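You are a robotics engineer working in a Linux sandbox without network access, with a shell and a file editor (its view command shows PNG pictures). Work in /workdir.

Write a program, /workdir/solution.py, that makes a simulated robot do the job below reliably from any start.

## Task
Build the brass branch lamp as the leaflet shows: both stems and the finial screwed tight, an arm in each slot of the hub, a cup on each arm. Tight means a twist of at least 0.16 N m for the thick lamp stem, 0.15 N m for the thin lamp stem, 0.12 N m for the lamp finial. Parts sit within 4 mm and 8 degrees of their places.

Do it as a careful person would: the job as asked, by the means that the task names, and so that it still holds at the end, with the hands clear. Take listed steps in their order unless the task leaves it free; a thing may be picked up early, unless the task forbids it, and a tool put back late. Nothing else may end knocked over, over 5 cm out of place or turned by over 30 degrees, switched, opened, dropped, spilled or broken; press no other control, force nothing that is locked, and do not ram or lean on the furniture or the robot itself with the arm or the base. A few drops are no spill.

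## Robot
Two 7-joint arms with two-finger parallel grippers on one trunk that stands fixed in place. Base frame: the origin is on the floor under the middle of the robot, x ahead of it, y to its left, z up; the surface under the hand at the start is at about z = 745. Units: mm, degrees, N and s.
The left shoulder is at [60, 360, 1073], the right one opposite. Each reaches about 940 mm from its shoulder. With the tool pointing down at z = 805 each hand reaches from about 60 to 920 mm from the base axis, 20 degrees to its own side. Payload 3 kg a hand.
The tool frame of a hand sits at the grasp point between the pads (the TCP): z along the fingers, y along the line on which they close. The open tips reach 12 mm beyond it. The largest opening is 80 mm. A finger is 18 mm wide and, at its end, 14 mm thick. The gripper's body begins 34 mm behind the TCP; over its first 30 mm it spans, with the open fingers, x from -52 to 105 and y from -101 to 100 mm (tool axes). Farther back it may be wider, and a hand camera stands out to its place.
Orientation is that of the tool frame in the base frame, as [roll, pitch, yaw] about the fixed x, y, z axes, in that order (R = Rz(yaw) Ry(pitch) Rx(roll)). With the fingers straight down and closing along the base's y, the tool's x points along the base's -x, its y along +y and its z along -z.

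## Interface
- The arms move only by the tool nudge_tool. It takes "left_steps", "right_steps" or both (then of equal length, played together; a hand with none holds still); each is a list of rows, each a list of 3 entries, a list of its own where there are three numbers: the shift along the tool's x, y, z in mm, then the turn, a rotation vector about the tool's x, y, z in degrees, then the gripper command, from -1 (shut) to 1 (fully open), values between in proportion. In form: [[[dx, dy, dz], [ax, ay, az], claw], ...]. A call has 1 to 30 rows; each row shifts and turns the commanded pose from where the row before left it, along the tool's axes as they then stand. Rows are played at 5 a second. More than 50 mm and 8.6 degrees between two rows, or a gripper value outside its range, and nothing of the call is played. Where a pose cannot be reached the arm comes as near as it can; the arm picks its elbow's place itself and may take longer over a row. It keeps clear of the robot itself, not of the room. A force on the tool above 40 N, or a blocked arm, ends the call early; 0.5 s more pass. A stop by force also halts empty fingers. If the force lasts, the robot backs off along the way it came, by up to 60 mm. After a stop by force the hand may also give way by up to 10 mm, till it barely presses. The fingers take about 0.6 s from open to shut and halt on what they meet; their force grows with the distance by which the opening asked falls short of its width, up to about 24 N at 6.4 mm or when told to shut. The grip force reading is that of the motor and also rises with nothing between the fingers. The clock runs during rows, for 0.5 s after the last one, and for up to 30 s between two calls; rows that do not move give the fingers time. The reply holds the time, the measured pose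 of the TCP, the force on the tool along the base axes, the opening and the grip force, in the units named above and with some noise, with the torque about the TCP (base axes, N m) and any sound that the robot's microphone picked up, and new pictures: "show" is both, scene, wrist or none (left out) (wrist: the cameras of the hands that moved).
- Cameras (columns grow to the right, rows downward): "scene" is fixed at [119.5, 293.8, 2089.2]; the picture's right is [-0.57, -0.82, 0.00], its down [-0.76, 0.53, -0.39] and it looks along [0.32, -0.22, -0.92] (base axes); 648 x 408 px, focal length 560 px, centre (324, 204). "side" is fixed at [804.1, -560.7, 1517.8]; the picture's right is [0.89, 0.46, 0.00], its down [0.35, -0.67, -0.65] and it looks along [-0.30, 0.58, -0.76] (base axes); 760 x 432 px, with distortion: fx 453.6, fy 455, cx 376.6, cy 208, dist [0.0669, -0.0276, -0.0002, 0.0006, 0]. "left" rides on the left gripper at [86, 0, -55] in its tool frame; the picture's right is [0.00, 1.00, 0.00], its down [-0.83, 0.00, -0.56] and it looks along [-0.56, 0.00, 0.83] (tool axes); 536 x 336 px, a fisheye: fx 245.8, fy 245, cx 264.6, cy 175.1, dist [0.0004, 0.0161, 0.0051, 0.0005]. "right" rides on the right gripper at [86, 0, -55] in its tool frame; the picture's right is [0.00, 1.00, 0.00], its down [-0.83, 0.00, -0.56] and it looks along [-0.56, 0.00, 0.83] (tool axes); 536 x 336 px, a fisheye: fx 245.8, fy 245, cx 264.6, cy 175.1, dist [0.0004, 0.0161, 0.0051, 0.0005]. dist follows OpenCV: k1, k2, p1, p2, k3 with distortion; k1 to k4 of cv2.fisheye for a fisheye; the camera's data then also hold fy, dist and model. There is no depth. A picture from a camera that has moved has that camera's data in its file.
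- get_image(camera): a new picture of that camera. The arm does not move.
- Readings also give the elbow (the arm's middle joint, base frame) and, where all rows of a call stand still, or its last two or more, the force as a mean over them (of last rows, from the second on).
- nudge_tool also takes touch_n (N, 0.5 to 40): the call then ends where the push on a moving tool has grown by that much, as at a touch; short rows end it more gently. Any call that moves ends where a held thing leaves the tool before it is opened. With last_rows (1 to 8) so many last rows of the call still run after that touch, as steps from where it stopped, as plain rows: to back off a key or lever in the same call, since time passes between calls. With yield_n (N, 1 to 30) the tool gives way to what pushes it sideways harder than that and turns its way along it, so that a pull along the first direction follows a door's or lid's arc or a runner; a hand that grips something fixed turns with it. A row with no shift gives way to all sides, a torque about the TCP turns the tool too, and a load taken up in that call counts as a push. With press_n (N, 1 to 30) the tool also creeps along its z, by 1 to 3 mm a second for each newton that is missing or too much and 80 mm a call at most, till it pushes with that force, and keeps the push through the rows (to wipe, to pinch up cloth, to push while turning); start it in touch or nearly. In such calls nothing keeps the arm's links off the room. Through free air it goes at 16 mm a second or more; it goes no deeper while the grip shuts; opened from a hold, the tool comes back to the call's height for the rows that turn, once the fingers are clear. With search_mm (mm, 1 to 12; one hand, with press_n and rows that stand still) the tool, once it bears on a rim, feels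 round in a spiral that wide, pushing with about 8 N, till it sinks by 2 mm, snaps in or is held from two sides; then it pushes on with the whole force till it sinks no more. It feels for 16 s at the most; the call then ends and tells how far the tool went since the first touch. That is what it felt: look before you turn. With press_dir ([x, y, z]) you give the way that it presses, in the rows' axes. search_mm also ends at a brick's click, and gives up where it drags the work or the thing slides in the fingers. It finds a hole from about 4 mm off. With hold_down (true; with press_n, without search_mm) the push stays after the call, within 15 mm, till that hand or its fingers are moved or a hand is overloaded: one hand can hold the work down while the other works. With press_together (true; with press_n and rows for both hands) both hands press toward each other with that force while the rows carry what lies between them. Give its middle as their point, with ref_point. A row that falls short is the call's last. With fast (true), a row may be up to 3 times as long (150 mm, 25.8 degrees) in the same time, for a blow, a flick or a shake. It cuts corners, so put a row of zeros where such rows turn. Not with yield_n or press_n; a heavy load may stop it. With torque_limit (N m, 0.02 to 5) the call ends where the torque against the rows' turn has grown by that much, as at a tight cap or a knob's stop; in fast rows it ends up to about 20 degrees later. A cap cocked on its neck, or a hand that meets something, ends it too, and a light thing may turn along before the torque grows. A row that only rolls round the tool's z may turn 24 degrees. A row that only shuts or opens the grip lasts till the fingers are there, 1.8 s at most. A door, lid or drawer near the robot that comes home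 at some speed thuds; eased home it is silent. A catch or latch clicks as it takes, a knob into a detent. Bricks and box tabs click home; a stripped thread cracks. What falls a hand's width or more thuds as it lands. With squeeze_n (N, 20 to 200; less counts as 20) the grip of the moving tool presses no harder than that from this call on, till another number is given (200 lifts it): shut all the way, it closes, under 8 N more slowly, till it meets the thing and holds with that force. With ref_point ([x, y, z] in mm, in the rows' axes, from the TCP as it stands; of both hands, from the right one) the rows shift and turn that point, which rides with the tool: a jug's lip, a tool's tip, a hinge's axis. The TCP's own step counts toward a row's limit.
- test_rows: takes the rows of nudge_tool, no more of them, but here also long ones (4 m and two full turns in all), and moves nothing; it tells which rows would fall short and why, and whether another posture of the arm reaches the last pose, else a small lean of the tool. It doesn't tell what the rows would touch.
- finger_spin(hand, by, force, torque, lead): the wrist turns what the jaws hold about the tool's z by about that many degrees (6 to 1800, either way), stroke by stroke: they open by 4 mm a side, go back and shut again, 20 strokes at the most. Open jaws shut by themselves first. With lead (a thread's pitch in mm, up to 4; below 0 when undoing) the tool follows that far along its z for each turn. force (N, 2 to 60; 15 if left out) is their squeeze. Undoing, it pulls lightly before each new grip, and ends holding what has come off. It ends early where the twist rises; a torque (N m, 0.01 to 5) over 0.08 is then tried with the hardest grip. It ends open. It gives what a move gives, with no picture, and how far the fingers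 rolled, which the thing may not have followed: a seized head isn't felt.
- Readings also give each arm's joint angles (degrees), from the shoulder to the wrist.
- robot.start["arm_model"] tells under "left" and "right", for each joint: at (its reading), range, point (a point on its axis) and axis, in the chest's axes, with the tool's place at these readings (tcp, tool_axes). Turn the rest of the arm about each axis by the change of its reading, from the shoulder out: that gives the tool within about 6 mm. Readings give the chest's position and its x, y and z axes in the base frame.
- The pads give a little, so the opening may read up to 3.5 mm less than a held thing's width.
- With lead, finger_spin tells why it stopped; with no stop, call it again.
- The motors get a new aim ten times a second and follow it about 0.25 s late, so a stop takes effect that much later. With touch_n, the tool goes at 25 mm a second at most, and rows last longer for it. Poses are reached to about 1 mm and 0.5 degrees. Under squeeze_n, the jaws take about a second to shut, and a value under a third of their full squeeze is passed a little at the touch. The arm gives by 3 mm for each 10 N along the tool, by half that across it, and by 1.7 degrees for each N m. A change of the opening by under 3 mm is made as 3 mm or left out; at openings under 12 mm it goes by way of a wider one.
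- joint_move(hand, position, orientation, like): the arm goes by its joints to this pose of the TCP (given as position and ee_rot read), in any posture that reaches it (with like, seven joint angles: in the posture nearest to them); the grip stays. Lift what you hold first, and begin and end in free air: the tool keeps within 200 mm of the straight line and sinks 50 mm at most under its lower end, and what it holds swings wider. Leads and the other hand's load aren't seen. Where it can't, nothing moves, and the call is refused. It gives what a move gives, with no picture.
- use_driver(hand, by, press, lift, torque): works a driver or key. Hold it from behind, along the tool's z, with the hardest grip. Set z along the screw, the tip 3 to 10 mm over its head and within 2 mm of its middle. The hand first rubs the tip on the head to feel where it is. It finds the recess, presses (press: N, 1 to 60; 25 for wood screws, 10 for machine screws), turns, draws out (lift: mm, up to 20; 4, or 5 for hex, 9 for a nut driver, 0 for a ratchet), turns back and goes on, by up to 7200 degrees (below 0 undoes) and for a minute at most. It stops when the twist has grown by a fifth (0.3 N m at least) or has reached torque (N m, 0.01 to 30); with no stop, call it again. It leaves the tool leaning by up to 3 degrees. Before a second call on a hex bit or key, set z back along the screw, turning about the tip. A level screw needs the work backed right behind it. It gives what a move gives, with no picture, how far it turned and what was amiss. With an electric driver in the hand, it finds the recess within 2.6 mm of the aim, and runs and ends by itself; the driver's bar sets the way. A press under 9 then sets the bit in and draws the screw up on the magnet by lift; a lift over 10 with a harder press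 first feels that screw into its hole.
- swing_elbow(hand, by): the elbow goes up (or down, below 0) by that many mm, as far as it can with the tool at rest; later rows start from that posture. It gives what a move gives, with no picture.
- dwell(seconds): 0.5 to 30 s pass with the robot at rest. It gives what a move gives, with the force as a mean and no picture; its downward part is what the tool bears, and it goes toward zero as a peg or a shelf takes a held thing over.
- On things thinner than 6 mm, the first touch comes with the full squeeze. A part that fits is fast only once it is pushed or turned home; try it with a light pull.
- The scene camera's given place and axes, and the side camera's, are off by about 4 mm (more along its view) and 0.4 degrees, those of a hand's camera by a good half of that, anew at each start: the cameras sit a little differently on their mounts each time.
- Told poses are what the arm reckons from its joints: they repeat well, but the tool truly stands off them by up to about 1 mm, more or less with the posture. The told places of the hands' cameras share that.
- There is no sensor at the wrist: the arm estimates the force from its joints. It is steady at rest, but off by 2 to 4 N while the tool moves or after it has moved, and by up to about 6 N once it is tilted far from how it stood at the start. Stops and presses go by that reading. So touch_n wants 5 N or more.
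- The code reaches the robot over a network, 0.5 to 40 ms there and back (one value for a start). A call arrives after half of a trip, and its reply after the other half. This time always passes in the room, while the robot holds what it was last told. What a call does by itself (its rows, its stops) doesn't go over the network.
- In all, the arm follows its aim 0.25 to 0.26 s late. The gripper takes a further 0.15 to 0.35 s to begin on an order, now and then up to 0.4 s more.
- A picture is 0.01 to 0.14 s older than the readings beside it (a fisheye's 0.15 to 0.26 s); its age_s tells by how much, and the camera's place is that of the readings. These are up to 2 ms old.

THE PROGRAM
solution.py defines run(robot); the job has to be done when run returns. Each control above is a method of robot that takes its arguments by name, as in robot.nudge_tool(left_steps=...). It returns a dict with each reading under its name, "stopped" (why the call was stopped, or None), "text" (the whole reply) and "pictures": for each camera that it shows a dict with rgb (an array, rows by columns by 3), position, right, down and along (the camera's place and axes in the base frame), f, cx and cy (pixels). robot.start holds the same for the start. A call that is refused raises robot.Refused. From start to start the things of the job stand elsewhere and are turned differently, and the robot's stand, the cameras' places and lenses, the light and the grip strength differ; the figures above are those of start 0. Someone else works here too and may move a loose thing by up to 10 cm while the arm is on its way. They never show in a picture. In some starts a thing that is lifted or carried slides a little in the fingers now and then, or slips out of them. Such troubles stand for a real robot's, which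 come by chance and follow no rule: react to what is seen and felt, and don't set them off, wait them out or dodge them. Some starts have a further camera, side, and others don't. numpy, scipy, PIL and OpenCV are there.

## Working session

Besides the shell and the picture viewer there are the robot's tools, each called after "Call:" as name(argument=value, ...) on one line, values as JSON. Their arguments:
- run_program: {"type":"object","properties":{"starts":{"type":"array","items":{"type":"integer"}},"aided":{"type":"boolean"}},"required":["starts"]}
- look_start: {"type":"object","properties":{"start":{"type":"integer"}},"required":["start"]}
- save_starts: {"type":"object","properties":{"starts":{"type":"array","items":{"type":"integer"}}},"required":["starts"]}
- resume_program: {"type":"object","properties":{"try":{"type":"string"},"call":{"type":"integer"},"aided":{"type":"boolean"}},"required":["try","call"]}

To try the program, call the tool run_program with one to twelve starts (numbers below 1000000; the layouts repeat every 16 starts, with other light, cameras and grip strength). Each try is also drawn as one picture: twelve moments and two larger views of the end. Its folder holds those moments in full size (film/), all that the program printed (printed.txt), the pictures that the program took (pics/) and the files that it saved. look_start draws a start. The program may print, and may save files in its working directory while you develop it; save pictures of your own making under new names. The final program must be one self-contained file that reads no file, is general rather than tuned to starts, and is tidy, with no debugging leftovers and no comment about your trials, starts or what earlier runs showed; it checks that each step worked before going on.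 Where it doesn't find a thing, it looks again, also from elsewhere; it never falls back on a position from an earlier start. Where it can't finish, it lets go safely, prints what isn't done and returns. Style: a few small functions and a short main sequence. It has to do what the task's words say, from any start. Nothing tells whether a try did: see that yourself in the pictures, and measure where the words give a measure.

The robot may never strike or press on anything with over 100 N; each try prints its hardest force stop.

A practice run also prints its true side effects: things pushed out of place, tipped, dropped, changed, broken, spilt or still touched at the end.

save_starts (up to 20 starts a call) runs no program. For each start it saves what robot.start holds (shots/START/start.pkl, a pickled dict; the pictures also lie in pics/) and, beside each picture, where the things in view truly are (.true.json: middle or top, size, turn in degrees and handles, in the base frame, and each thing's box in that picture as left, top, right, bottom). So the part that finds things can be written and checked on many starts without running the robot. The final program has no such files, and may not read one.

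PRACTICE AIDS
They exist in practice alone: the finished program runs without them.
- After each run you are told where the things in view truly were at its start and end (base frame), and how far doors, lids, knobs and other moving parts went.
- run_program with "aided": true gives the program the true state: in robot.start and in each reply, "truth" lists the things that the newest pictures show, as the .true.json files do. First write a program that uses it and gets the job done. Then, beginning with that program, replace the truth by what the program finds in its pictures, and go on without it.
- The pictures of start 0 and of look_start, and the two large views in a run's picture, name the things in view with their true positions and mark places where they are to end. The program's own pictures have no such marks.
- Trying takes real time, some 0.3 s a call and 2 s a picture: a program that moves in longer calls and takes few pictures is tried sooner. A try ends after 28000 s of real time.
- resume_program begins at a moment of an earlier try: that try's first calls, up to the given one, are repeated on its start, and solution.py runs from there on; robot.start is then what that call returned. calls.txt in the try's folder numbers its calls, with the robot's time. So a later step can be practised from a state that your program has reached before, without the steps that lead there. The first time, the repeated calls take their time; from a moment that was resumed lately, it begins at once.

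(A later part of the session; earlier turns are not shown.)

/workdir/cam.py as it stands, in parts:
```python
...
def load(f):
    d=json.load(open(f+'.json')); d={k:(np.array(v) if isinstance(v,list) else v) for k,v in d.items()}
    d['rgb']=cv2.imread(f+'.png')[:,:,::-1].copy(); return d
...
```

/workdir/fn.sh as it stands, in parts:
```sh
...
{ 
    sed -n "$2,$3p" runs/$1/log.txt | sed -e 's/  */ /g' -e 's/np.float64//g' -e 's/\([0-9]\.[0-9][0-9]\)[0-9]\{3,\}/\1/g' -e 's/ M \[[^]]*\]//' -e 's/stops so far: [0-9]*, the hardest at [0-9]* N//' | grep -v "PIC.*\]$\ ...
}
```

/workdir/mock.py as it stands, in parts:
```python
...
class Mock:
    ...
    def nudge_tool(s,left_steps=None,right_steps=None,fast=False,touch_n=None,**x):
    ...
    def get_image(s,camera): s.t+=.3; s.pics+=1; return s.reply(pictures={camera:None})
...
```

```bash
cd /workdir && for s in 3 5; do grep -B5 "TWIST" runs/029_start$s/log.txt | sed -e 's/  */ /g' -e 's/q \[[^]]*\]//' -e 's/stops so far: [0-9]*, the hardest at [0-9]* N//' | cut -c1-420; done
```

```text
 #68 r t176.6 [590.2 78.9 847.4] [-179.7, 0.1, 97.9] F [ 2.2 1.3 -0.9] M [-0.02, -0.02, 0.0] w 51.6 0.1  fingers rolled: 980.0 | strokes: 6
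 #69 r t201.5 [590. 78.7 847. ] [179.8, -0.4, -116.7] F [ 2.3 2.1 -0.1] M [-0.14, 0.08, -0.24] w 51.6 0.1  the twist at the wrist rose to the torque asked for fingers rolled: 86.0 | strokes: 3
 #70 r t203.1 [590. 78.7 847. ] [179.8, -0.4, -116.7] F [2.3 2.3 0.1] M [-0.15, 0.08, -0.25] w 33.3 32.2  
 #71 r t204.2 [589.9 78.7 847. ] [179.8, -0.4, -121.2] F [2.7 2.2 0. ] M [-0.11, 0.13, -0.33] w 33.3 31.8  stopped in row 3 (right hand): the torque grew by the amount asked; th 
 #72 r t205.3 [589.9 78.7 846.9] [179.8, -0.4, -120.7] F [ 2.6 2. -0.2] M [-0.11, 0.09, -0.13] w 51.3 0.1  
 TWIST -0.20
--
 #164 r t412.6 [589.6 78.3 936.8] [179.3, 0.4, 109.2] F [2. 2.1 2.1] M [-0.24, -0.11, -0.12] w 34.3 0.1  fingers rolled: 970.0 | strokes: 6
 #165 r t468.0 [589.8 79.2 934.8] [-178.8, 0.3, -104.1] F [ 0.3 2.4 -0.4] M [-0.34, -0.21, 0.05] w 33.4 0.0  the twist at the wrist rose to the torque asked for fingers rolled: 568.0 | strokes: 6
 #166 r t469.1 [589.7 79.2 934.8] [-178.8, 0.3, -104.1] F [ 0.1 2.4 -0.4] M [-0.34, -0.21, 0.04] w 21.2 32.0  
 #167 r t470.8 [590. 79.6 934.7] [-178.7, 0.3, -115.5] F [1.3 2.4 1. ] M [-0.06, -0.27, 0.03] w 21.2 32.0  
 #168 r t471.9 [590. 79.5 934.7] [-178.7, 0.3, -116.0] F [0. 1.2 0.9] M [-0.06, -0.26, -0.08] w 33.2 0.1  
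 TWIST 0.11
--
 #242 l t715.1 [590.2 78.3 986.6] [179.8, 0.7, -68.3] F [-0.7 0.5 2.8] M [-0.26, -0.16, 0.01] w 38.0 0.0  fingers rolled: 930.0 | strokes: 6
 #243 l t748.8 [590.1 78.1 986.8] [-179.1, -0.5, 89.2] F [-1.7 1.8 2.3] M [-0.27, -0.32, -0.03] w 38.0 0.0  the twist at the wrist rose to the torque asked for fingers rolled: 184.0 | strokes: 4
 #244 l t749.9 [590.1 78.1 986.9] [-179.0, -0.5, 89.2] F [-1.9 1.7 2.4] M [-0.26, -0.3, -0.03] w 23.8 32.2  
 #245 l t751.4 [590.1 78.1 986.9] [-179.1, -0.6, 81.6] F [-0.7 2.7 1.8] M [-0.36, -0.16, -0.2] w 23.8 31.9  stopped in row 4 (left hand): the torque grew by the amount asked; the 
 #246 l t752.5 [590.1 78.1 987. ] [-179.1, -0.6, 82.2] F [-0.8 2.3 1.7] M [-0.35, -0.13, -0.04] w 37.8 0.1  
 TWIST -0.16
 #62 l t171.8 [590.7 79.5 844.9] [-179.4, 0.6, -70.9] F [-0.3 -1.5 -1.5] M [0.12, 0.16, 0.12] w 51.5 0.1  fingers rolled: 970.0 | strokes: 6
 #63 l t197.6 [590.6 79.8 844.6] [-179.7, -0.9, 55.2] F [ 0.3 -1. -0.7] M [0.11, 0.13, -0.11] w 51.5 0.1  the twist at the wrist rose to the torque asked for fingers rolled: 87.0 | strokes: 3
 #64 l t198.7 [590.6 79.8 844.6] [-179.7, -0.9, 55.2] F [ 0.4 -1.2 -0.7] M [0.16, 0.15, -0.11] w 33.5 37.2  
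 #65 l t199.9 [590.6 79.8 844.6] [-179.7, -0.9, 49.2] F [ 0.3 -0.6 -0.7] M [0.02, 0.09, -0.3] w 33.5 36.7  stopped in row 3 (left hand): the torque grew by the amount asked; the 
 #66 l t201.0 [590.6 79.8 844.6] [-179.7, -0.9, 49.7] F [ 0. -0.9 -0.4] M [0.04, 0.08, -0.1] w 51.5 0.1  
 TWIST -0.20
--
 #132 r t363.1 [589.7 79.2 931.9] [-179.3, -0.3, 98.8] F [-0.5 -0.4 1.8] M [-0.06, -0.04, 0.06] w 34.3 0.0  fingers rolled: 1160.0 | strokes: 7
 #133 r t398.8 [589.7 79.4 929.8] [180.0, -0.7, 165.7] F [ 0. -1.1 1.9] M [0.07, -0.13, 0.09] w 34.3 0.0  the twist at the wrist rose to the torque asked for fingers rolled: 301.0 | strokes: 4
 #134 r t399.7 [589.7 79.4 929.8] [180.0, -0.7, 165.7] F [ 0.1 -1. 1.7] M [0.09, -0.13, 0.06] w 21.1 36.7  
 #135 r t400.8 [590. 79.3 929.8] [180.0, -0.7, 161.9] F [-0.5 -0.2 1. ] M [-0.04, -0.21, -0.11] w 21.1 37.0  stopped in row 3 (right hand): the torque grew by the amount asked; th 
 #136 r t401.7 [590. 79.3 929.7] [180.0, -0.7, 162.4] F [-0.9 -1.4 0.7] M [0.01, -0.19, 0.11] w 33.9 0.0  
 TWIST -0.22
--
 #199 r t633.6 [589.7 79.4 981.6] [-179.8, -0.3, 119.2] F [-1.5 0.1 0.7] M [-0.14, -0.15, 0.15] w 38.2 0.0  fingers rolled: 880.0 | strokes: 6
 #200 r t669.5 [589.9 79.4 981.3] [179.4, 0.7, -43.7] F [-1. -1.3 1.3] M [0.08, -0.14, 0.19] w 38.2 0.0  the twist at the wrist rose to the torque asked for fingers rolled: 208.0 | strokes: 4
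 #201 r t670.6 [589.8 79.4 981.3] [179.4, 0.7, -43.6] F [-1. -1.3 1.5] M [0.08, -0.15, 0.19] w 24.2 36.8  
 #202 r t672.3 [589.8 79.4 981.3] [179.5, 0.8, -55.1] F [-1.6 -1.7 1.5] M [0.09, -0.23, 0.43] w 24.2 37.2  
 #203 r t673.2 [589.8 79.5 981.3] [179.4, 0.3, -55.6] F [-1.9 -1.3 1.4] M [0.01, -0.19, 0.18] w 37.8 0.0  
 TWIST 0.25
```

```bash
cd /workdir && cp -r src v/src_0530 && sed -n 66,74p runs/029_start3/calls.txt | cut -c1-200; cat > solution.py <<'E'
import numpy as np
def run(robot):
    out=open('log.txt','w')
    def log(*a): print(*a,file=out,flush=True)
    s=robot.start
    H='right' if s['right_position'][2]<s['left_position'][2] else 'left'
    O='left' if H=='right' else 'right'
    z=s[H+'_position'][2]
    name='thick' if z<880 else 'thin' if z<960 else 'finial'
    openw=float(s[H+'_grip_width'])/40-1
    def truth():
        r=robot.get_image(camera=H)
        return [(t['name'].split()[-1 if 'stem' not in t['name'] else 0][:5],t['yaw'],round(t['centre'][2],1)) for t in r.get('truth',[]) if any(k in t['name'] for k in ('foot','stem','finial')) and abs(t['centre'][0]-s[H+'_position'][0])<8 and abs(t['centre'][1]-s[H+'_position'][1])<8]
    cmd=[0]
    def step(a,claw,tag='',t=False,still=3,n=1,**o):
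        cmd[0]+=a*n
        r=robot.nudge_tool(**{H+'_steps':[[[0,0,0],[0,0,a],claw]]*n+[[[0,0,0],[0,0,0],claw]]*still},show='none',**o)
        log(tag,'cmd',cmd[0],'yaw',r[H+'_ee_rot'][2],'Mz',r[H+'_wrist_torque'][2],'w',r[H+'_grip_width'],(r['stopped'] or '')[:50],truth() if t else '')
    step(0,openw,'open',True)
    step(0,-1,'grip',True,6)
    for i in range(8): step(-0.7,-1,'loosen',i%2==1)
    for i in range(3): step(-3,-1,'loosen',True)
    step(0,openw,'open',True,6)
    step(0,-1,'grip',False,6)
    for i in range(14): step(1.5,-1,'tighten',i%2==1)
    for i in range(5): step(3,-1,'tighten',True)
    step(0,openw,'open',True,6)
    step(0,-1,'grip',False,6)
    for i in range(8): step(-0.7,-1,'loosen',i%2==1)
    for i in range(3): step(-3,-1,'loosen',True)
    step(0,openw,'open',True,6)
E
```

```text
66 109.3 s joint_move
67 110.0 s nudge_tool
68 176.6 s finger_spin
69 201.5 s finger_spin
70 203.1 s nudge_tool
71 204.2 s nudge_tool
72 205.3 s nudge_tool
73 206.4 s nudge_tool
74 209.9 s joint_move
```

Call:
resume_program(try="029_start3", call=69, aided=true)

```text
start 3: the program ran to its end; ended at 271 s after 79 calls; force stops 0; side effects: none; picture: runs/030_start3/film.png
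truly, at the start (base frame, mm): slotted lamp hub middle [641.0, -61.0, 764.0], turned -90.0 degrees; lamp arm middle [463.0, 205.0, 758.0], turned 155.0 degrees; lamp arm middle [418.0, 435.0, 755.0], turned -92.0 degrees; lamp arm middle [561.0, 277.0, 776.0], turned -90.0 degrees; lamp arm middle [616.0, 277.0, 776.0], turned -90.0 degrees; lamp arm middle [674.0, 412.0, 758.0], turned -87.0 degrees; wick cup middle [429.0, -170.0, 766.0], turned -45.0 degrees; wick cup middle [528.0, -194.0, 766.0], turned -13.0 degrees; wick cup middle [662.0, -170.0, 766.0], turned -21.0 degrees; wick cup middle [414.0, -257.0, 766.0], turned -44.0 degrees; wick cup middle [629.0, -263.0, 766.0], turned 26.0 degrees; top dish middle [480.0, 420.0, 765.0], turned -7.0 degrees; thick lamp stem middle [595.0, -127.0, 770.0], turned -64.0 degrees; thin lamp stem middle [453.0, -47.0, 765.0], turned 157.0 degrees; lamp finial middle [669.0, -110.0, 765.0], turned 6.0 degrees; lamp foot middle [591.0, 79.0, 773.0], turned -90.0 degrees
truly, at the end (base frame, mm): slotted lamp hub middle [641.0, -61.0, 764.0], turned -90.0 degrees; lamp arm middle [463.0, 205.0, 758.0], turned 155.0 degrees; lamp arm middle [418.0, 435.0, 755.0], turned -92.0 degrees; lamp arm middle [561.0, 277.0, 776.0], turned -90.0 degrees; lamp arm middle [616.0, 277.0, 776.0], turned -90.0 degrees; lamp arm middle [674.0, 412.0, 758.0], turned -87.0 degrees; wick cup middle [429.0, -170.0, 766.0], turned -45.0 degrees; wick cup middle [528.0, -194.0, 766.0], turned -13.0 degrees; wick cup middle [662.0, -170.0, 766.0], turned -21.0 degrees; wick cup middle [414.0, -257.0, 766.0], turned -44.0 degrees; wick cup middle [629.0, -263.0, 766.0], turned 26.0 degrees; top dish middle [480.0, 420.0, 765.0], turned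 -7.0 degrees; thick lamp stem middle [590.0, 79.0, 830.0], turned -85.0 degrees; thin lamp stem middle [454.0, -45.0, 765.0], turned 70.0 degrees; lamp finial middle [669.0, -112.0, 765.0], turned -71.0 degrees; lamp foot middle [590.0, 79.0, 773.0], turned -98.0 degrees
```

```bash
cd /workdir && cat runs/030_start3/log.txt | sed "s/[(),']//g"
```

```text
open cmd 0 yaw -116.7 Mz -0.25 w 51.6  [thick -84.0 830.0 foot -90.0 773.0]
grip cmd 0 yaw -116.7 Mz -0.25 w 33.3  [thick -84.0 830.0 foot -90.0 773.0]
loosen cmd -0.7 yaw -116.6 Mz -0.5 w 33.3  
loosen cmd -1.4 yaw -116.0 Mz -0.55 w 33.3  [thick -83.0 830.0 foot -90.0 773.0]
loosen cmd -2.0999999999999996 yaw -115.1 Mz -0.58 w 33.3  
loosen cmd -2.8 yaw -114.5 Mz -0.51 w 33.3  [thick -82.0 830.0 foot -90.0 773.0]
loosen cmd -3.5 yaw -113.9 Mz -0.43 w 33.3  
loosen cmd -4.2 yaw -113.3 Mz -0.52 w 33.3  [thick -80.0 830.0 foot -90.0 773.0]
loosen cmd -4.9 yaw -112.2 Mz -0.49 w 33.3  
loosen cmd -5.6000000000000005 yaw -111.6 Mz -0.52 w 33.3  [thick -79.0 830.0 foot -90.0 773.0]
loosen cmd -8.600000000000001 yaw -108.6 Mz -0.49 w 33.3  [thick -76.0 830.0 foot -90.0 773.0]
loosen cmd -11.600000000000001 yaw -105.4 Mz -0.47 w 33.3  [thick -72.0 830.0 foot -90.0 773.0]
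loosen cmd -14.600000000000001 yaw -102.6 Mz -0.36 w 33.3  [thick -70.0 830.0 foot -90.0 773.0]
open cmd -14.600000000000001 yaw -102.1 Mz -0.27 w 51.3  [thick -69.0 830.0 foot -90.0 773.0]
grip cmd -14.600000000000001 yaw -102.1 Mz -0.28 w 33.3  
tighten cmd -13.100000000000001 yaw -103.6 Mz -0.2 w 33.3  
tighten cmd -11.600000000000001 yaw -104.9 Mz -0.17 w 33.3  [thick -72.0 830.0 foot -90.0 773.0]
tighten cmd -10.100000000000001 yaw -106.4 Mz -0.01 w 33.3  
tighten cmd -8.600000000000001 yaw -108.2 Mz -0.06 w 33.3  [thick -75.0 830.0 foot -90.0 773.0]
tighten cmd -7.100000000000001 yaw -109.3 Mz -0.03 w 33.3  
tighten cmd -5.600000000000001 yaw -110.9 Mz 0.03 w 33.3  [thick -78.0 830.0 foot -90.0 773.0]
tighten cmd -4.100000000000001 yaw -112.5 Mz 0.12 w 33.3  
tighten cmd -2.6000000000000014 yaw -113.6 Mz 0.17 w 33.3  [thick -81.0 830.0 foot -90.0 773.0]
tighten cmd -1.1000000000000014 yaw -115.2 Mz 0.21 w 33.3  
tighten cmd 0.3999999999999986 yaw -116.7 Mz 0.25 w 33.3  [thick -84.0 830.0 foot -90.0 773.0]
tighten cmd 1.8999999999999986 yaw -118.0 Mz 0.38 w 33.3  
tighten cmd 3.3999999999999986 yaw -119.7 Mz 0.31 w 33.3  [thick -87.0 830.0 foot -90.0 773.0]
tighten cmd 4.899999999999999 yaw -121.3 Mz 0.29 w 33.3  
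tighten cmd 6.399999999999999 yaw -122.9 Mz 0.21 w 33.3  [thick -90.0 830.0 foot -91.0 773.0]
tighten cmd 9.399999999999999 yaw -125.6 Mz 0.4 w 33.4  [thick -92.0 830.0 foot -92.0 773.0]
tighten cmd 12.399999999999999 yaw -128.4 Mz 0.34 w 33.4  [thick -94.0 830.0 foot -94.0 773.0]
tighten cmd 15.399999999999999 yaw -131.4 Mz 0.39 w 33.4  [thick -96.0 830.0 foot -96.0 773.0]
tighten cmd 18.4 yaw -134.6 Mz 0.29 w 33.4  [thick -98.0 830.0 foot -98.0 773.0]
tighten cmd 21.4 yaw -137.5 Mz 0.41 w 33.4  [thick -99.0 830.0 foot -99.0 773.0]
open cmd 21.4 yaw -138.2 Mz -0.02 w 51.4  [thick -99.0 830.0 foot -99.0 773.0]
grip cmd 21.4 yaw -138.2 Mz -0.03 w 33.3  
loosen cmd 20.7 yaw -138.2 Mz -0.28 w 33.3  
loosen cmd 20.0 yaw -137.3 Mz -0.35 w 33.3  [thick -98.0 830.0 foot -99.0 773.0]
loosen cmd 19.3 yaw -136.8 Mz -0.42 w 33.3  
loosen cmd 18.6 yaw -136.0 Mz -0.36 w 33.3  [thick -97.0 830.0 foot -99.0 773.0]
loosen cmd 17.900000000000002 yaw -135.4 Mz -0.31 w 33.3  
loosen cmd 17.200000000000003 yaw -134.4 Mz -0.33 w 33.3  [thick -95.0 830.0 foot -98.0 773.0]
loosen cmd 16.500000000000004 yaw -133.8 Mz -0.34 w 33.3  
loosen cmd 15.800000000000004 yaw -133.3 Mz -0.35 w 33.3  [thick -94.0 830.0 foot -98.0 773.0]
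loosen cmd 12.800000000000004 yaw -130.0 Mz -0.2 w 33.3  [thick -91.0 830.0 foot -98.0 773.0]
loosen cmd 9.800000000000004 yaw -127.2 Mz -0.29 w 33.3  [thick -88.0 830.0 foot -98.0 773.0]
loosen cmd 6.800000000000004 yaw -124.1 Mz -0.24 w 33.3  [thick -85.0 830.0 foot -98.0 773.0]
open cmd 6.800000000000004 yaw -123.6 Mz -0.07 w 51.3  [thick -85.0 830.0 foot -98.0 773.0]
```

Call:
resume_program(try="029_start3", call=165, aided=true)

```text
start 3: the program ran to its end; ended at 538 s after 79 calls; force stops 1, the hardest at 40 N; side effects: none; picture: runs/031_start3/film.png
truly, at the start (base frame, mm): slotted lamp hub middle [641.0, -61.0, 764.0], turned -90.0 degrees; lamp arm middle [463.0, 205.0, 758.0], turned 155.0 degrees; lamp arm middle [418.0, 435.0, 755.0], turned -92.0 degrees; lamp arm middle [561.0, 277.0, 776.0], turned -90.0 degrees; lamp arm middle [616.0, 277.0, 776.0], turned -90.0 degrees; lamp arm middle [674.0, 412.0, 758.0], turned -87.0 degrees; wick cup middle [429.0, -170.0, 766.0], turned -45.0 degrees; wick cup middle [528.0, -194.0, 766.0], turned -13.0 degrees; wick cup middle [662.0, -170.0, 766.0], turned -21.0 degrees; wick cup middle [414.0, -257.0, 766.0], turned -44.0 degrees; wick cup middle [629.0, -263.0, 766.0], turned 26.0 degrees; top dish middle [480.0, 420.0, 765.0], turned -7.0 degrees; thick lamp stem middle [595.0, -127.0, 770.0], turned -64.0 degrees; thin lamp stem middle [453.0, -47.0, 765.0], turned 157.0 degrees; lamp finial middle [669.0, -110.0, 765.0], turned 6.0 degrees; lamp foot middle [591.0, 79.0, 773.0], turned -90.0 degrees
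truly, at the end (base frame, mm): slotted lamp hub middle [590.0, 77.0, 856.0], turned 118.0 degrees; lamp arm middle [463.0, 205.0, 758.0], turned 155.0 degrees; lamp arm middle [418.0, 435.0, 755.0], turned -92.0 degrees; lamp arm middle [561.0, 277.0, 776.0], turned -90.0 degrees; lamp arm middle [616.0, 277.0, 776.0], turned -90.0 degrees; lamp arm middle [674.0, 412.0, 758.0], turned -87.0 degrees; wick cup middle [429.0, -170.0, 766.0], turned -45.0 degrees; wick cup middle [528.0, -194.0, 766.0], turned -13.0 degrees; wick cup middle [662.0, -170.0, 766.0], turned -21.0 degrees; wick cup middle [414.0, -257.0, 766.0], turned -44.0 degrees; wick cup middle [629.0, -263.0, 766.0], turned 26.0 degrees; top dish middle [480.0, 420.0, 765.0], turned -7.0 degrees; thick lamp stem middle [590.0, 77.0, 830.0], turned -91.0 degrees; thin lamp stem middle [590.0, 77.0, 914.0], turned -50.0 degrees; lamp finial middle [669.0, -112.0, 765.0], turned -71.0 degrees; lamp foot middle [590.0, 77.0, 773.0], turned -90.0 degrees
```

Call:
resume_program(try="029_start3", call=243, aided=true)

```text
start 3: the program ran to its end; ended at 819 s after 79 calls; force stops 0; side effects: none; picture: runs/032_start3/film.png
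truly, at the start (base frame, mm): slotted lamp hub middle [641.0, -61.0, 764.0], turned -90.0 degrees; lamp arm middle [463.0, 205.0, 758.0], turned 155.0 degrees; lamp arm middle [418.0, 435.0, 755.0], turned -92.0 degrees; lamp arm middle [561.0, 277.0, 776.0], turned -90.0 degrees; lamp arm middle [616.0, 277.0, 776.0], turned -90.0 degrees; lamp arm middle [674.0, 412.0, 758.0], turned -87.0 degrees; wick cup middle [429.0, -170.0, 766.0], turned -45.0 degrees; wick cup middle [528.0, -194.0, 766.0], turned -13.0 degrees; wick cup middle [662.0, -170.0, 766.0], turned -21.0 degrees; wick cup middle [414.0, -257.0, 766.0], turned -44.0 degrees; wick cup middle [629.0, -263.0, 766.0], turned 26.0 degrees; top dish middle [480.0, 420.0, 765.0], turned -7.0 degrees; thick lamp stem middle [595.0, -127.0, 770.0], turned -64.0 degrees; thin lamp stem middle [453.0, -47.0, 765.0], turned 157.0 degrees; lamp finial middle [669.0, -110.0, 765.0], turned 6.0 degrees; lamp foot middle [591.0, 79.0, 773.0], turned -90.0 degrees
truly, at the end (base frame, mm): slotted lamp hub middle [590.0, 79.0, 856.0], turned 133.0 degrees; lamp arm middle [463.0, 205.0, 758.0], turned 155.0 degrees; lamp arm middle [418.0, 435.0, 755.0], turned -92.0 degrees; lamp arm middle [561.0, 277.0, 776.0], turned -90.0 degrees; lamp arm middle [616.0, 277.0, 776.0], turned -90.0 degrees; lamp arm middle [674.0, 412.0, 758.0], turned -87.0 degrees; wick cup middle [429.0, -170.0, 766.0], turned -45.0 degrees; wick cup middle [528.0, -194.0, 766.0], turned -13.0 degrees; wick cup middle [571.0, -122.0, 766.0], turned -71.0 degrees; wick cup middle [414.0, -257.0, 766.0], turned -44.0 degrees; wick cup middle [629.0, -263.0, 766.0], turned 26.0 degrees; top dish middle [590.0, 78.0, 941.0], turned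 26.0 degrees; thick lamp stem middle [590.0, 78.0, 830.0], turned -81.0 degrees; thin lamp stem middle [590.0, 79.0, 914.0], turned -54.0 degrees; lamp finial middle [590.0, 79.0, 977.0], turned -112.0 degrees; lamp foot middle [590.0, 78.0, 773.0], turned -90.0 degrees
```

```bash
cd /workdir; for r in 031 032; do cat runs/${r}_start3/log.txt | sed -e "s/[(),']//g" -e 's/\(\.[0-9]\)[0-9]\{5,\}/\1/'; done
```

```text
open cmd 0 yaw -104.1 Mz 0.03 w 33.4  [thick -89.0 830.0 thin -57.0 914.0 foot -90.0 773.0]
grip cmd 0 yaw -104.1 Mz 0.03 w 21.2  [thick -89.0 830.0 thin -57.0 914.0 foot -90.0 773.0]
loosen cmd -0.7 yaw -103.9 Mz -0.17 w 21.3  
loosen cmd -1.4 yaw -103.1 Mz -0.24 w 21.3  [thick -88.0 830.0 thin -57.0 914.0 foot -90.0 773.0]
loosen cmd -2.0 yaw -102.5 Mz -0.17 w 21.3  
loosen cmd -2.8 yaw -101.8 Mz -0.23 w 21.3  [thick -88.0 830.0 thin -57.0 914.0 foot -90.0 773.0]
loosen cmd -3.5 yaw -100.9 Mz -0.27 w 21.3  
loosen cmd -4.2 yaw -100.2 Mz -0.28 w 21.3  [thick -88.0 830.0 thin -57.0 914.0 foot -90.0 773.0]
loosen cmd -4.9 yaw -99.7 Mz -0.3 w 21.2  
loosen cmd -5.6 yaw -98.7 Mz -0.27 w 21.3  [thick -88.0 830.0 thin -55.0 914.0 foot -90.0 773.0]
loosen cmd -8.6 yaw -95.6 Mz -0.08 w 21.4 stopped in row 3 right hand: the force on the to [thick -85.0 830.0 thin -50.0 914.0 foot -90.0 773.0]
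loosen cmd -11.6 yaw -92.8 Mz 0.13 w 21.4  [thick -85.0 830.0 thin -48.0 914.0 foot -90.0 773.0]
loosen cmd -14.6 yaw -89.7 Mz 0.07 w 21.4  [thick -85.0 830.0 thin -44.0 914.0 foot -90.0 773.0]
open cmd -14.6 yaw -89.7 Mz 0.11 w 33.4  [thick -85.0 830.0 thin -44.0 914.0 foot -90.0 773.0]
grip cmd -14.6 yaw -89.7 Mz 0.09 w 21.1  
tighten cmd -13.1 yaw -91.2 Mz 0.06 w 21.1  
tighten cmd -11.6 yaw -92.7 Mz 0.06 w 21.1  [thick -85.0 830.0 thin -47.0 914.0 foot -90.0 773.0]
tighten cmd -10.1 yaw -94.1 Mz 0.05 w 21.1  
tighten cmd -8.6 yaw -95.4 Mz 0.12 w 21.1  [thick -85.0 830.0 thin -50.0 914.0 foot -90.0 773.0]
tighten cmd -7.1 yaw -96.8 Mz 0.16 w 21.1  
tighten cmd -5.6 yaw -98.1 Mz 0.21 w 21.1  [thick -85.0 830.0 thin -52.0 914.0 foot -90.0 773.0]
tighten cmd -4.1 yaw -99.5 Mz 0.26 w 21.1  
tighten cmd -2.6 yaw -100.9 Mz 0.21 w 21.1  [thick -86.0 830.0 thin -53.0 914.0 foot -90.0 773.0]
tighten cmd -1.1 yaw -102.7 Mz 0.14 w 21.1  
tighten cmd 0.3 yaw -104.1 Mz 0.24 w 21.1  [thick -89.0 830.0 thin -56.0 914.0 foot -90.0 773.0]
tighten cmd 1.8 yaw -105.8 Mz 0.21 w 21.1  
tighten cmd 3.3 yaw -107.1 Mz 0.31 w 21.1  [thick -91.0 830.0 thin -58.0 914.0 foot -90.0 773.0]
tighten cmd 4.8 yaw -108.6 Mz 0.24 w 21.0  
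tighten cmd 6.3 yaw -110.1 Mz 0.27 w 21.1  [thick -91.0 830.0 thin -59.0 914.0 foot -90.0 773.0]
tighten cmd 9.3 yaw -113.1 Mz 0.21 w 20.9  [thick -91.0 830.0 thin -59.0 914.0 foot -90.0 773.0]
tighten cmd 12.3 yaw -116.5 Mz 0.09 w 21.1  [thick -91.0 830.0 thin -59.0 914.0 foot -90.0 773.0]
tighten cmd 15.3 yaw -119.2 Mz 0.1 w 21.1  [thick -91.0 830.0 thin -59.0 914.0 foot -90.0 773.0]
tighten cmd 18.4 yaw -122.1 Mz 0.39 w 21.1  [thick -91.0 830.0 thin -59.0 914.0 foot -90.0 773.0]
tighten cmd 21.4 yaw -125.1 Mz 0.34 w 21.1  [thick -91.0 830.0 thin -59.0 914.0 foot -90.0 773.0]
open cmd 21.4 yaw -125.6 Mz 0.0 w 33.1  [thick -91.0 830.0 thin -59.0 914.0 foot -90.0 773.0]
grip cmd 21.4 yaw -125.6 Mz 0.05 w 21.1  
loosen cmd 20.7 yaw -125.4 Mz -0.05 w 21.1  
loosen cmd 20.0 yaw -124.6 Mz -0.06 w 21.1  [thick -91.0 830.0 thin -59.0 914.0 foot -90.0 773.0]
loosen cmd 19.3 yaw -123.8 Mz 0.03 w 21.1  
loosen cmd 18.6 yaw -123.2 Mz 0.0 w 21.1  [thick -91.0 830.0 thin -59.0 914.0 foot -90.0 773.0]
loosen cmd 17.9 yaw -122.5 Mz -0.01 w 21.1  
loosen cmd 17.2 yaw -121.8 Mz -0.05 w 21.1  [thick -91.0 830.0 thin -59.0 914.0 foot -90.0 773.0]
loosen cmd 16.5 yaw -121.2 Mz -0.06 w 21.1  
loosen cmd 15.8 yaw -120.6 Mz -0.07 w 21.1  [thick -91.0 830.0 thin -59.0 914.0 foot -90.0 773.0]
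loosen cmd 12.8 yaw -117.1 Mz -0.1 w 21.1  [thick -91.0 830.0 thin -56.0 914.0 foot -90.0 773.0]
loosen cmd 9.8 yaw -114.1 Mz 0.02 w 21.1  [thick -91.0 830.0 thin -53.0 914.0 foot -90.0 773.0]
loosen cmd 6.8 yaw -111.3 Mz -0.08 w 21.1  [thick -91.0 830.0 thin -50.0 914.0 foot -90.0 773.0]
open cmd 6.8 yaw -111.3 Mz -0.07 w 33.1  [thick -91.0 830.0 thin -50.0 914.0 foot -90.0 773.0]
open cmd 0 yaw 89.2 Mz -0.04 w 38.0  [thick -91.0 830.0 thin -61.0 914.0 finia -118.0 977.0 foot -90.0 773.0]
grip cmd 0 yaw 89.2 Mz -0.03 w 23.8  [thick -91.0 830.0 thin -61.0 914.0 finia -118.0 977.0 foot -90.0 773.0]
loosen cmd -0.7 yaw 89.6 Mz -0.21 w 23.8  
loosen cmd -1.4 yaw 90.5 Mz -0.05 w 23.8  [thick -91.0 830.0 thin -60.0 914.0 finia -117.0 977.0 foot -90.0 773.0]
loosen cmd -2.0 yaw 91.3 Mz -0.23 w 23.8  
loosen cmd -2.8 yaw 91.7 Mz -0.21 w 23.8  [thick -91.0 830.0 thin -59.0 914.0 finia -116.0 977.0 foot -90.0 773.0]
loosen cmd -3.5 yaw 92.5 Mz -0.12 w 23.8  
loosen cmd -4.2 yaw 93.5 Mz -0.07 w 23.8  [thick -91.0 830.0 thin -58.0 914.0 finia -114.0 977.0 foot -90.0 773.0]
loosen cmd -4.9 yaw 93.9 Mz -0.09 w 23.8  
loosen cmd -5.6 yaw 94.7 Mz -0.01 w 23.8  [thick -91.0 830.0 thin -57.0 914.0 finia -113.0 977.0 foot -90.0 773.0]
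loosen cmd -8.6 yaw 97.6 Mz -0.02 w 23.8  [thick -91.0 830.0 thin -54.0 914.0 finia -110.0 977.0 foot -90.0 773.0]
loosen cmd -11.6 yaw 100.7 Mz 0.13 w 23.8  [thick -91.0 830.0 thin -51.0 914.0 finia -107.0 977.0 foot -90.0 773.0]
loosen cmd -14.6 yaw 103.8 Mz 0.01 w 23.8  [thick -91.0 830.0 thin -48.0 914.0 finia -104.0 977.0 foot -90.0 773.0]
open cmd -14.6 yaw 103.8 Mz 0.0 w 37.8  [thick -91.0 830.0 thin -48.0 914.0 finia -104.0 977.0 foot -90.0 773.0]
grip cmd -14.6 yaw 103.7 Mz -0.01 w 23.8  
tighten cmd -13.1 yaw 102.6 Mz 0.0 w 23.8  
tighten cmd -11.6 yaw 100.8 Mz -0.04 w 23.8  [thick -91.0 830.0 thin -51.0 914.0 finia -107.0 977.0 foot -90.0 773.0]
tighten cmd -10.1 yaw 99.4 Mz 0.01 w 23.8  
tighten cmd -8.6 yaw 97.9 Mz 0.05 w 23.8  [thick -91.0 830.0 thin -54.0 914.0 finia -110.0 977.0 foot -90.0 773.0]
tighten cmd -7.1 yaw 96.5 Mz 0.23 w 23.8  
tighten cmd -5.6 yaw 94.9 Mz 0.18 w 23.8  [thick -91.0 830.0 thin -57.0 914.0 finia -113.0 977.0 foot -90.0 773.0]
tighten cmd -4.1 yaw 93.6 Mz 0.08 w 23.8  
tighten cmd -2.6 yaw 92.2 Mz 0.08 w 23.8  [thick -91.0 830.0 thin -59.0 914.0 finia -115.0 977.0 foot -90.0 773.0]
tighten cmd -1.1 yaw 90.6 Mz 0.0 w 23.8  
tighten cmd 0.3 yaw 89.3 Mz 0.14 w 23.8  [thick -91.0 830.0 thin -61.0 914.0 finia -117.0 977.0 foot -90.0 773.0]
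tighten cmd 1.8 yaw 87.7 Mz 0.3 w 23.8  
tighten cmd 3.3 yaw 86.5 Mz 0.07 w 23.8  [thick -91.0 830.0 thin -62.0 914.0 finia -120.0 977.0 foot -90.0 773.0]
tighten cmd 4.8 yaw 84.7 Mz 0.24 w 23.8  
tighten cmd 6.3 yaw 83.2 Mz 0.08 w 23.8  [thick -91.0 830.0 thin -63.0 914.0 finia -121.0 977.0 foot -90.0 773.0]
tighten cmd 9.3 yaw 80.5 Mz 0.18 w 23.6  [thick -91.0 830.0 thin -64.0 914.0 finia -123.0 977.0 foot -90.0 773.0]
tighten cmd 12.3 yaw 77.4 Mz 0.19 w 23.6  [thick -91.0 830.0 thin -65.0 914.0 finia -125.0 977.0 foot -91.0 773.0]
tighten cmd 15.3 yaw 74.1 Mz 0.09 w 23.6  [thick -91.0 830.0 thin -65.0 914.0 finia -126.0 977.0 foot -91.0 773.0]
tighten cmd 18.4 yaw 71.1 Mz 0.09 w 23.6  [thick -91.0 830.0 thin -65.0 914.0 finia -126.0 977.0 foot -91.0 773.0]
tighten cmd 21.4 yaw 68.3 Mz -0.02 w 23.6  [thick -91.0 830.0 thin -65.0 914.0 finia -126.0 977.0 foot -91.0 773.0]
open cmd 21.4 yaw 67.8 Mz -0.15 w 37.7  [thick -91.0 830.0 thin -65.0 914.0 finia -126.0 977.0 foot -91.0 773.0]
grip cmd 21.4 yaw 67.8 Mz 0.05 w 23.6  
loosen cmd 20.7 yaw 68.3 Mz -0.11 w 23.6  
loosen cmd 20.0 yaw 69.0 Mz -0.19 w 23.6  [thick -91.0 830.0 thin -64.0 914.0 finia -125.0 977.0 foot -91.0 773.0]
loosen cmd 19.3 yaw 69.8 Mz -0.19 w 23.6  
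loosen cmd 18.6 yaw 70.2 Mz -0.24 w 23.6  [thick -90.0 830.0 thin -64.0 914.0 finia -124.0 977.0 foot -91.0 773.0]
loosen cmd 17.9 yaw 71.0 Mz -0.11 w 23.6  
loosen cmd 17.2 yaw 71.8 Mz 0.05 w 23.6  [thick -89.0 830.0 thin -63.0 914.0 finia -122.0 977.0 foot -90.0 773.0]
loosen cmd 16.5 yaw 72.6 Mz -0.02 w 23.6  
loosen cmd 15.8 yaw 73.4 Mz -0.03 w 23.6  [thick -89.0 830.0 thin -62.0 914.0 finia -121.0 977.0 foot -90.0 773.0]
loosen cmd 12.8 yaw 76.0 Mz -0.12 w 23.6  [thick -86.0 830.0 thin -59.0 914.0 finia -118.0 977.0 foot -90.0 773.0]
loosen cmd 9.8 yaw 79.2 Mz -0.18 w 23.6  [thick -84.0 830.0 thin -57.0 914.0 finia -115.0 977.0 foot -90.0 773.0]
loosen cmd 6.8 yaw 82.2 Mz -0.03 w 23.6  [thick -81.0 830.0 thin -54.0 914.0 finia -112.0 977.0 foot -90.0 773.0]
open cmd 6.8 yaw 82.2 Mz 0.04 w 37.7  [thick -81.0 830.0 thin -54.0 914.0 finia -112.0 977.0 foot -90.0 773.0]
```

```bash
cd /workdir && ls runs/029_start3 | head -30; ls runs/029_start3/pics | tail -5; python3 - <<'E'
import glob,json,os
for run in ['029_start3','029_start4','029_start5','029_start7','028_start1']:
    fs=sorted(glob.glob(f'runs/{run}/pics/*.true.json'),key=lambda f:int(os.path.basename(f).split('_')[0]))
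    print(run,len(fs))
    last=None
    for f in fs:
        T=json.load(open(f)); T=T if isinstance(T,list) else T.get('things',T)
        d={k:t for t in T for k in ('foot','thick','hub','thin','finial') if k in t['name']}
        if len(d)==5 and d['finial']['centre'][2]>970 and d['finial']['centre'][2]<979:
            cur=[d[k]['yaw'] for k in ('foot','thick','hub','thin','finial')]
            if cur!=last: print('  ',os.path.basename(f),cur); last=cur
E
for s in 3 4 5 7; do grep -A1 "^seat hub\|  slots" runs/029_start$s/log.txt | grep "hub" | sed 's/  */ /g' | cut -c1-120|head -3; done
```

```text
calls.txt
film
film.png
log.txt
pics
printed.txt
solution.py
state169.pkl
state193.pkl
state247.pkl
state311.pkl
state353.pkl
state409.pkl
state472.pkl
state527.pkl
state553.pkl
state612.pkl
state668.pkl
state693.pkl
state73.pkl
state771.pkl
818_right.png
822_left.json
822_left.png
825_right.json
825_right.png
029_start3 0
029_start4 0
029_start5 0
029_start7 0
028_start1 0
seat hub left [590.5 79. 845. ] yaw 180.0 tilt 0.0
 hub [589.9 78.1 845. ] yaw 176.9 tilt 0.0 | middle-truth [-0.1 -0.9 -0.2] true yaw 123.0 tilt 0
 hub [590.9 78.5 845. ] yaw 176.9 tilt 0.0 | middle-truth [-1.1 -0.5 -0.2] true yaw 123.0 tilt 0
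seat hub left [591. 78.7 845. ] yaw 180.0 tilt 0.0
 hub [590.6 78.2 845. ] yaw 177.9 tilt 0.0 | middle-truth [-0.4 -0.8 -0.2] true yaw 124.0 tilt 0
 hub [590.5 78. 845. ] yaw 177.9 tilt 0.0 | middle-truth [-0.5 -1. -0.2] true yaw 124.0 tilt 0
seat hub left [590.5 79.4 845. ] yaw 180.0 tilt 0.0
 hub [589.5 79.9 845. ] yaw 179.1 tilt 0.0 | middle-truth [-0.5 -0.1 -0.2] true yaw 126.0 tilt 0
 hub [589.4 79.6 845. ] yaw 179.1 tilt 0.0 | middle-truth [-0.6 0.6 -0.2] true yaw 126.0 tilt 0
seat hub right [646. 79.2 845. ] yaw 168.0 tilt 0.0
 hub [647.8 79.1 845. ] yaw 169.0 tilt 0.0 | middle-truth [ 0.8 0.1 -0.2] true yaw -101.0 tilt 0
 hub [648.1 79.4 845. ] yaw 168.9 tilt 0.0 | middle-truth [ 1.1 0.4 -0.1] true yaw -101.0 tilt 0
```

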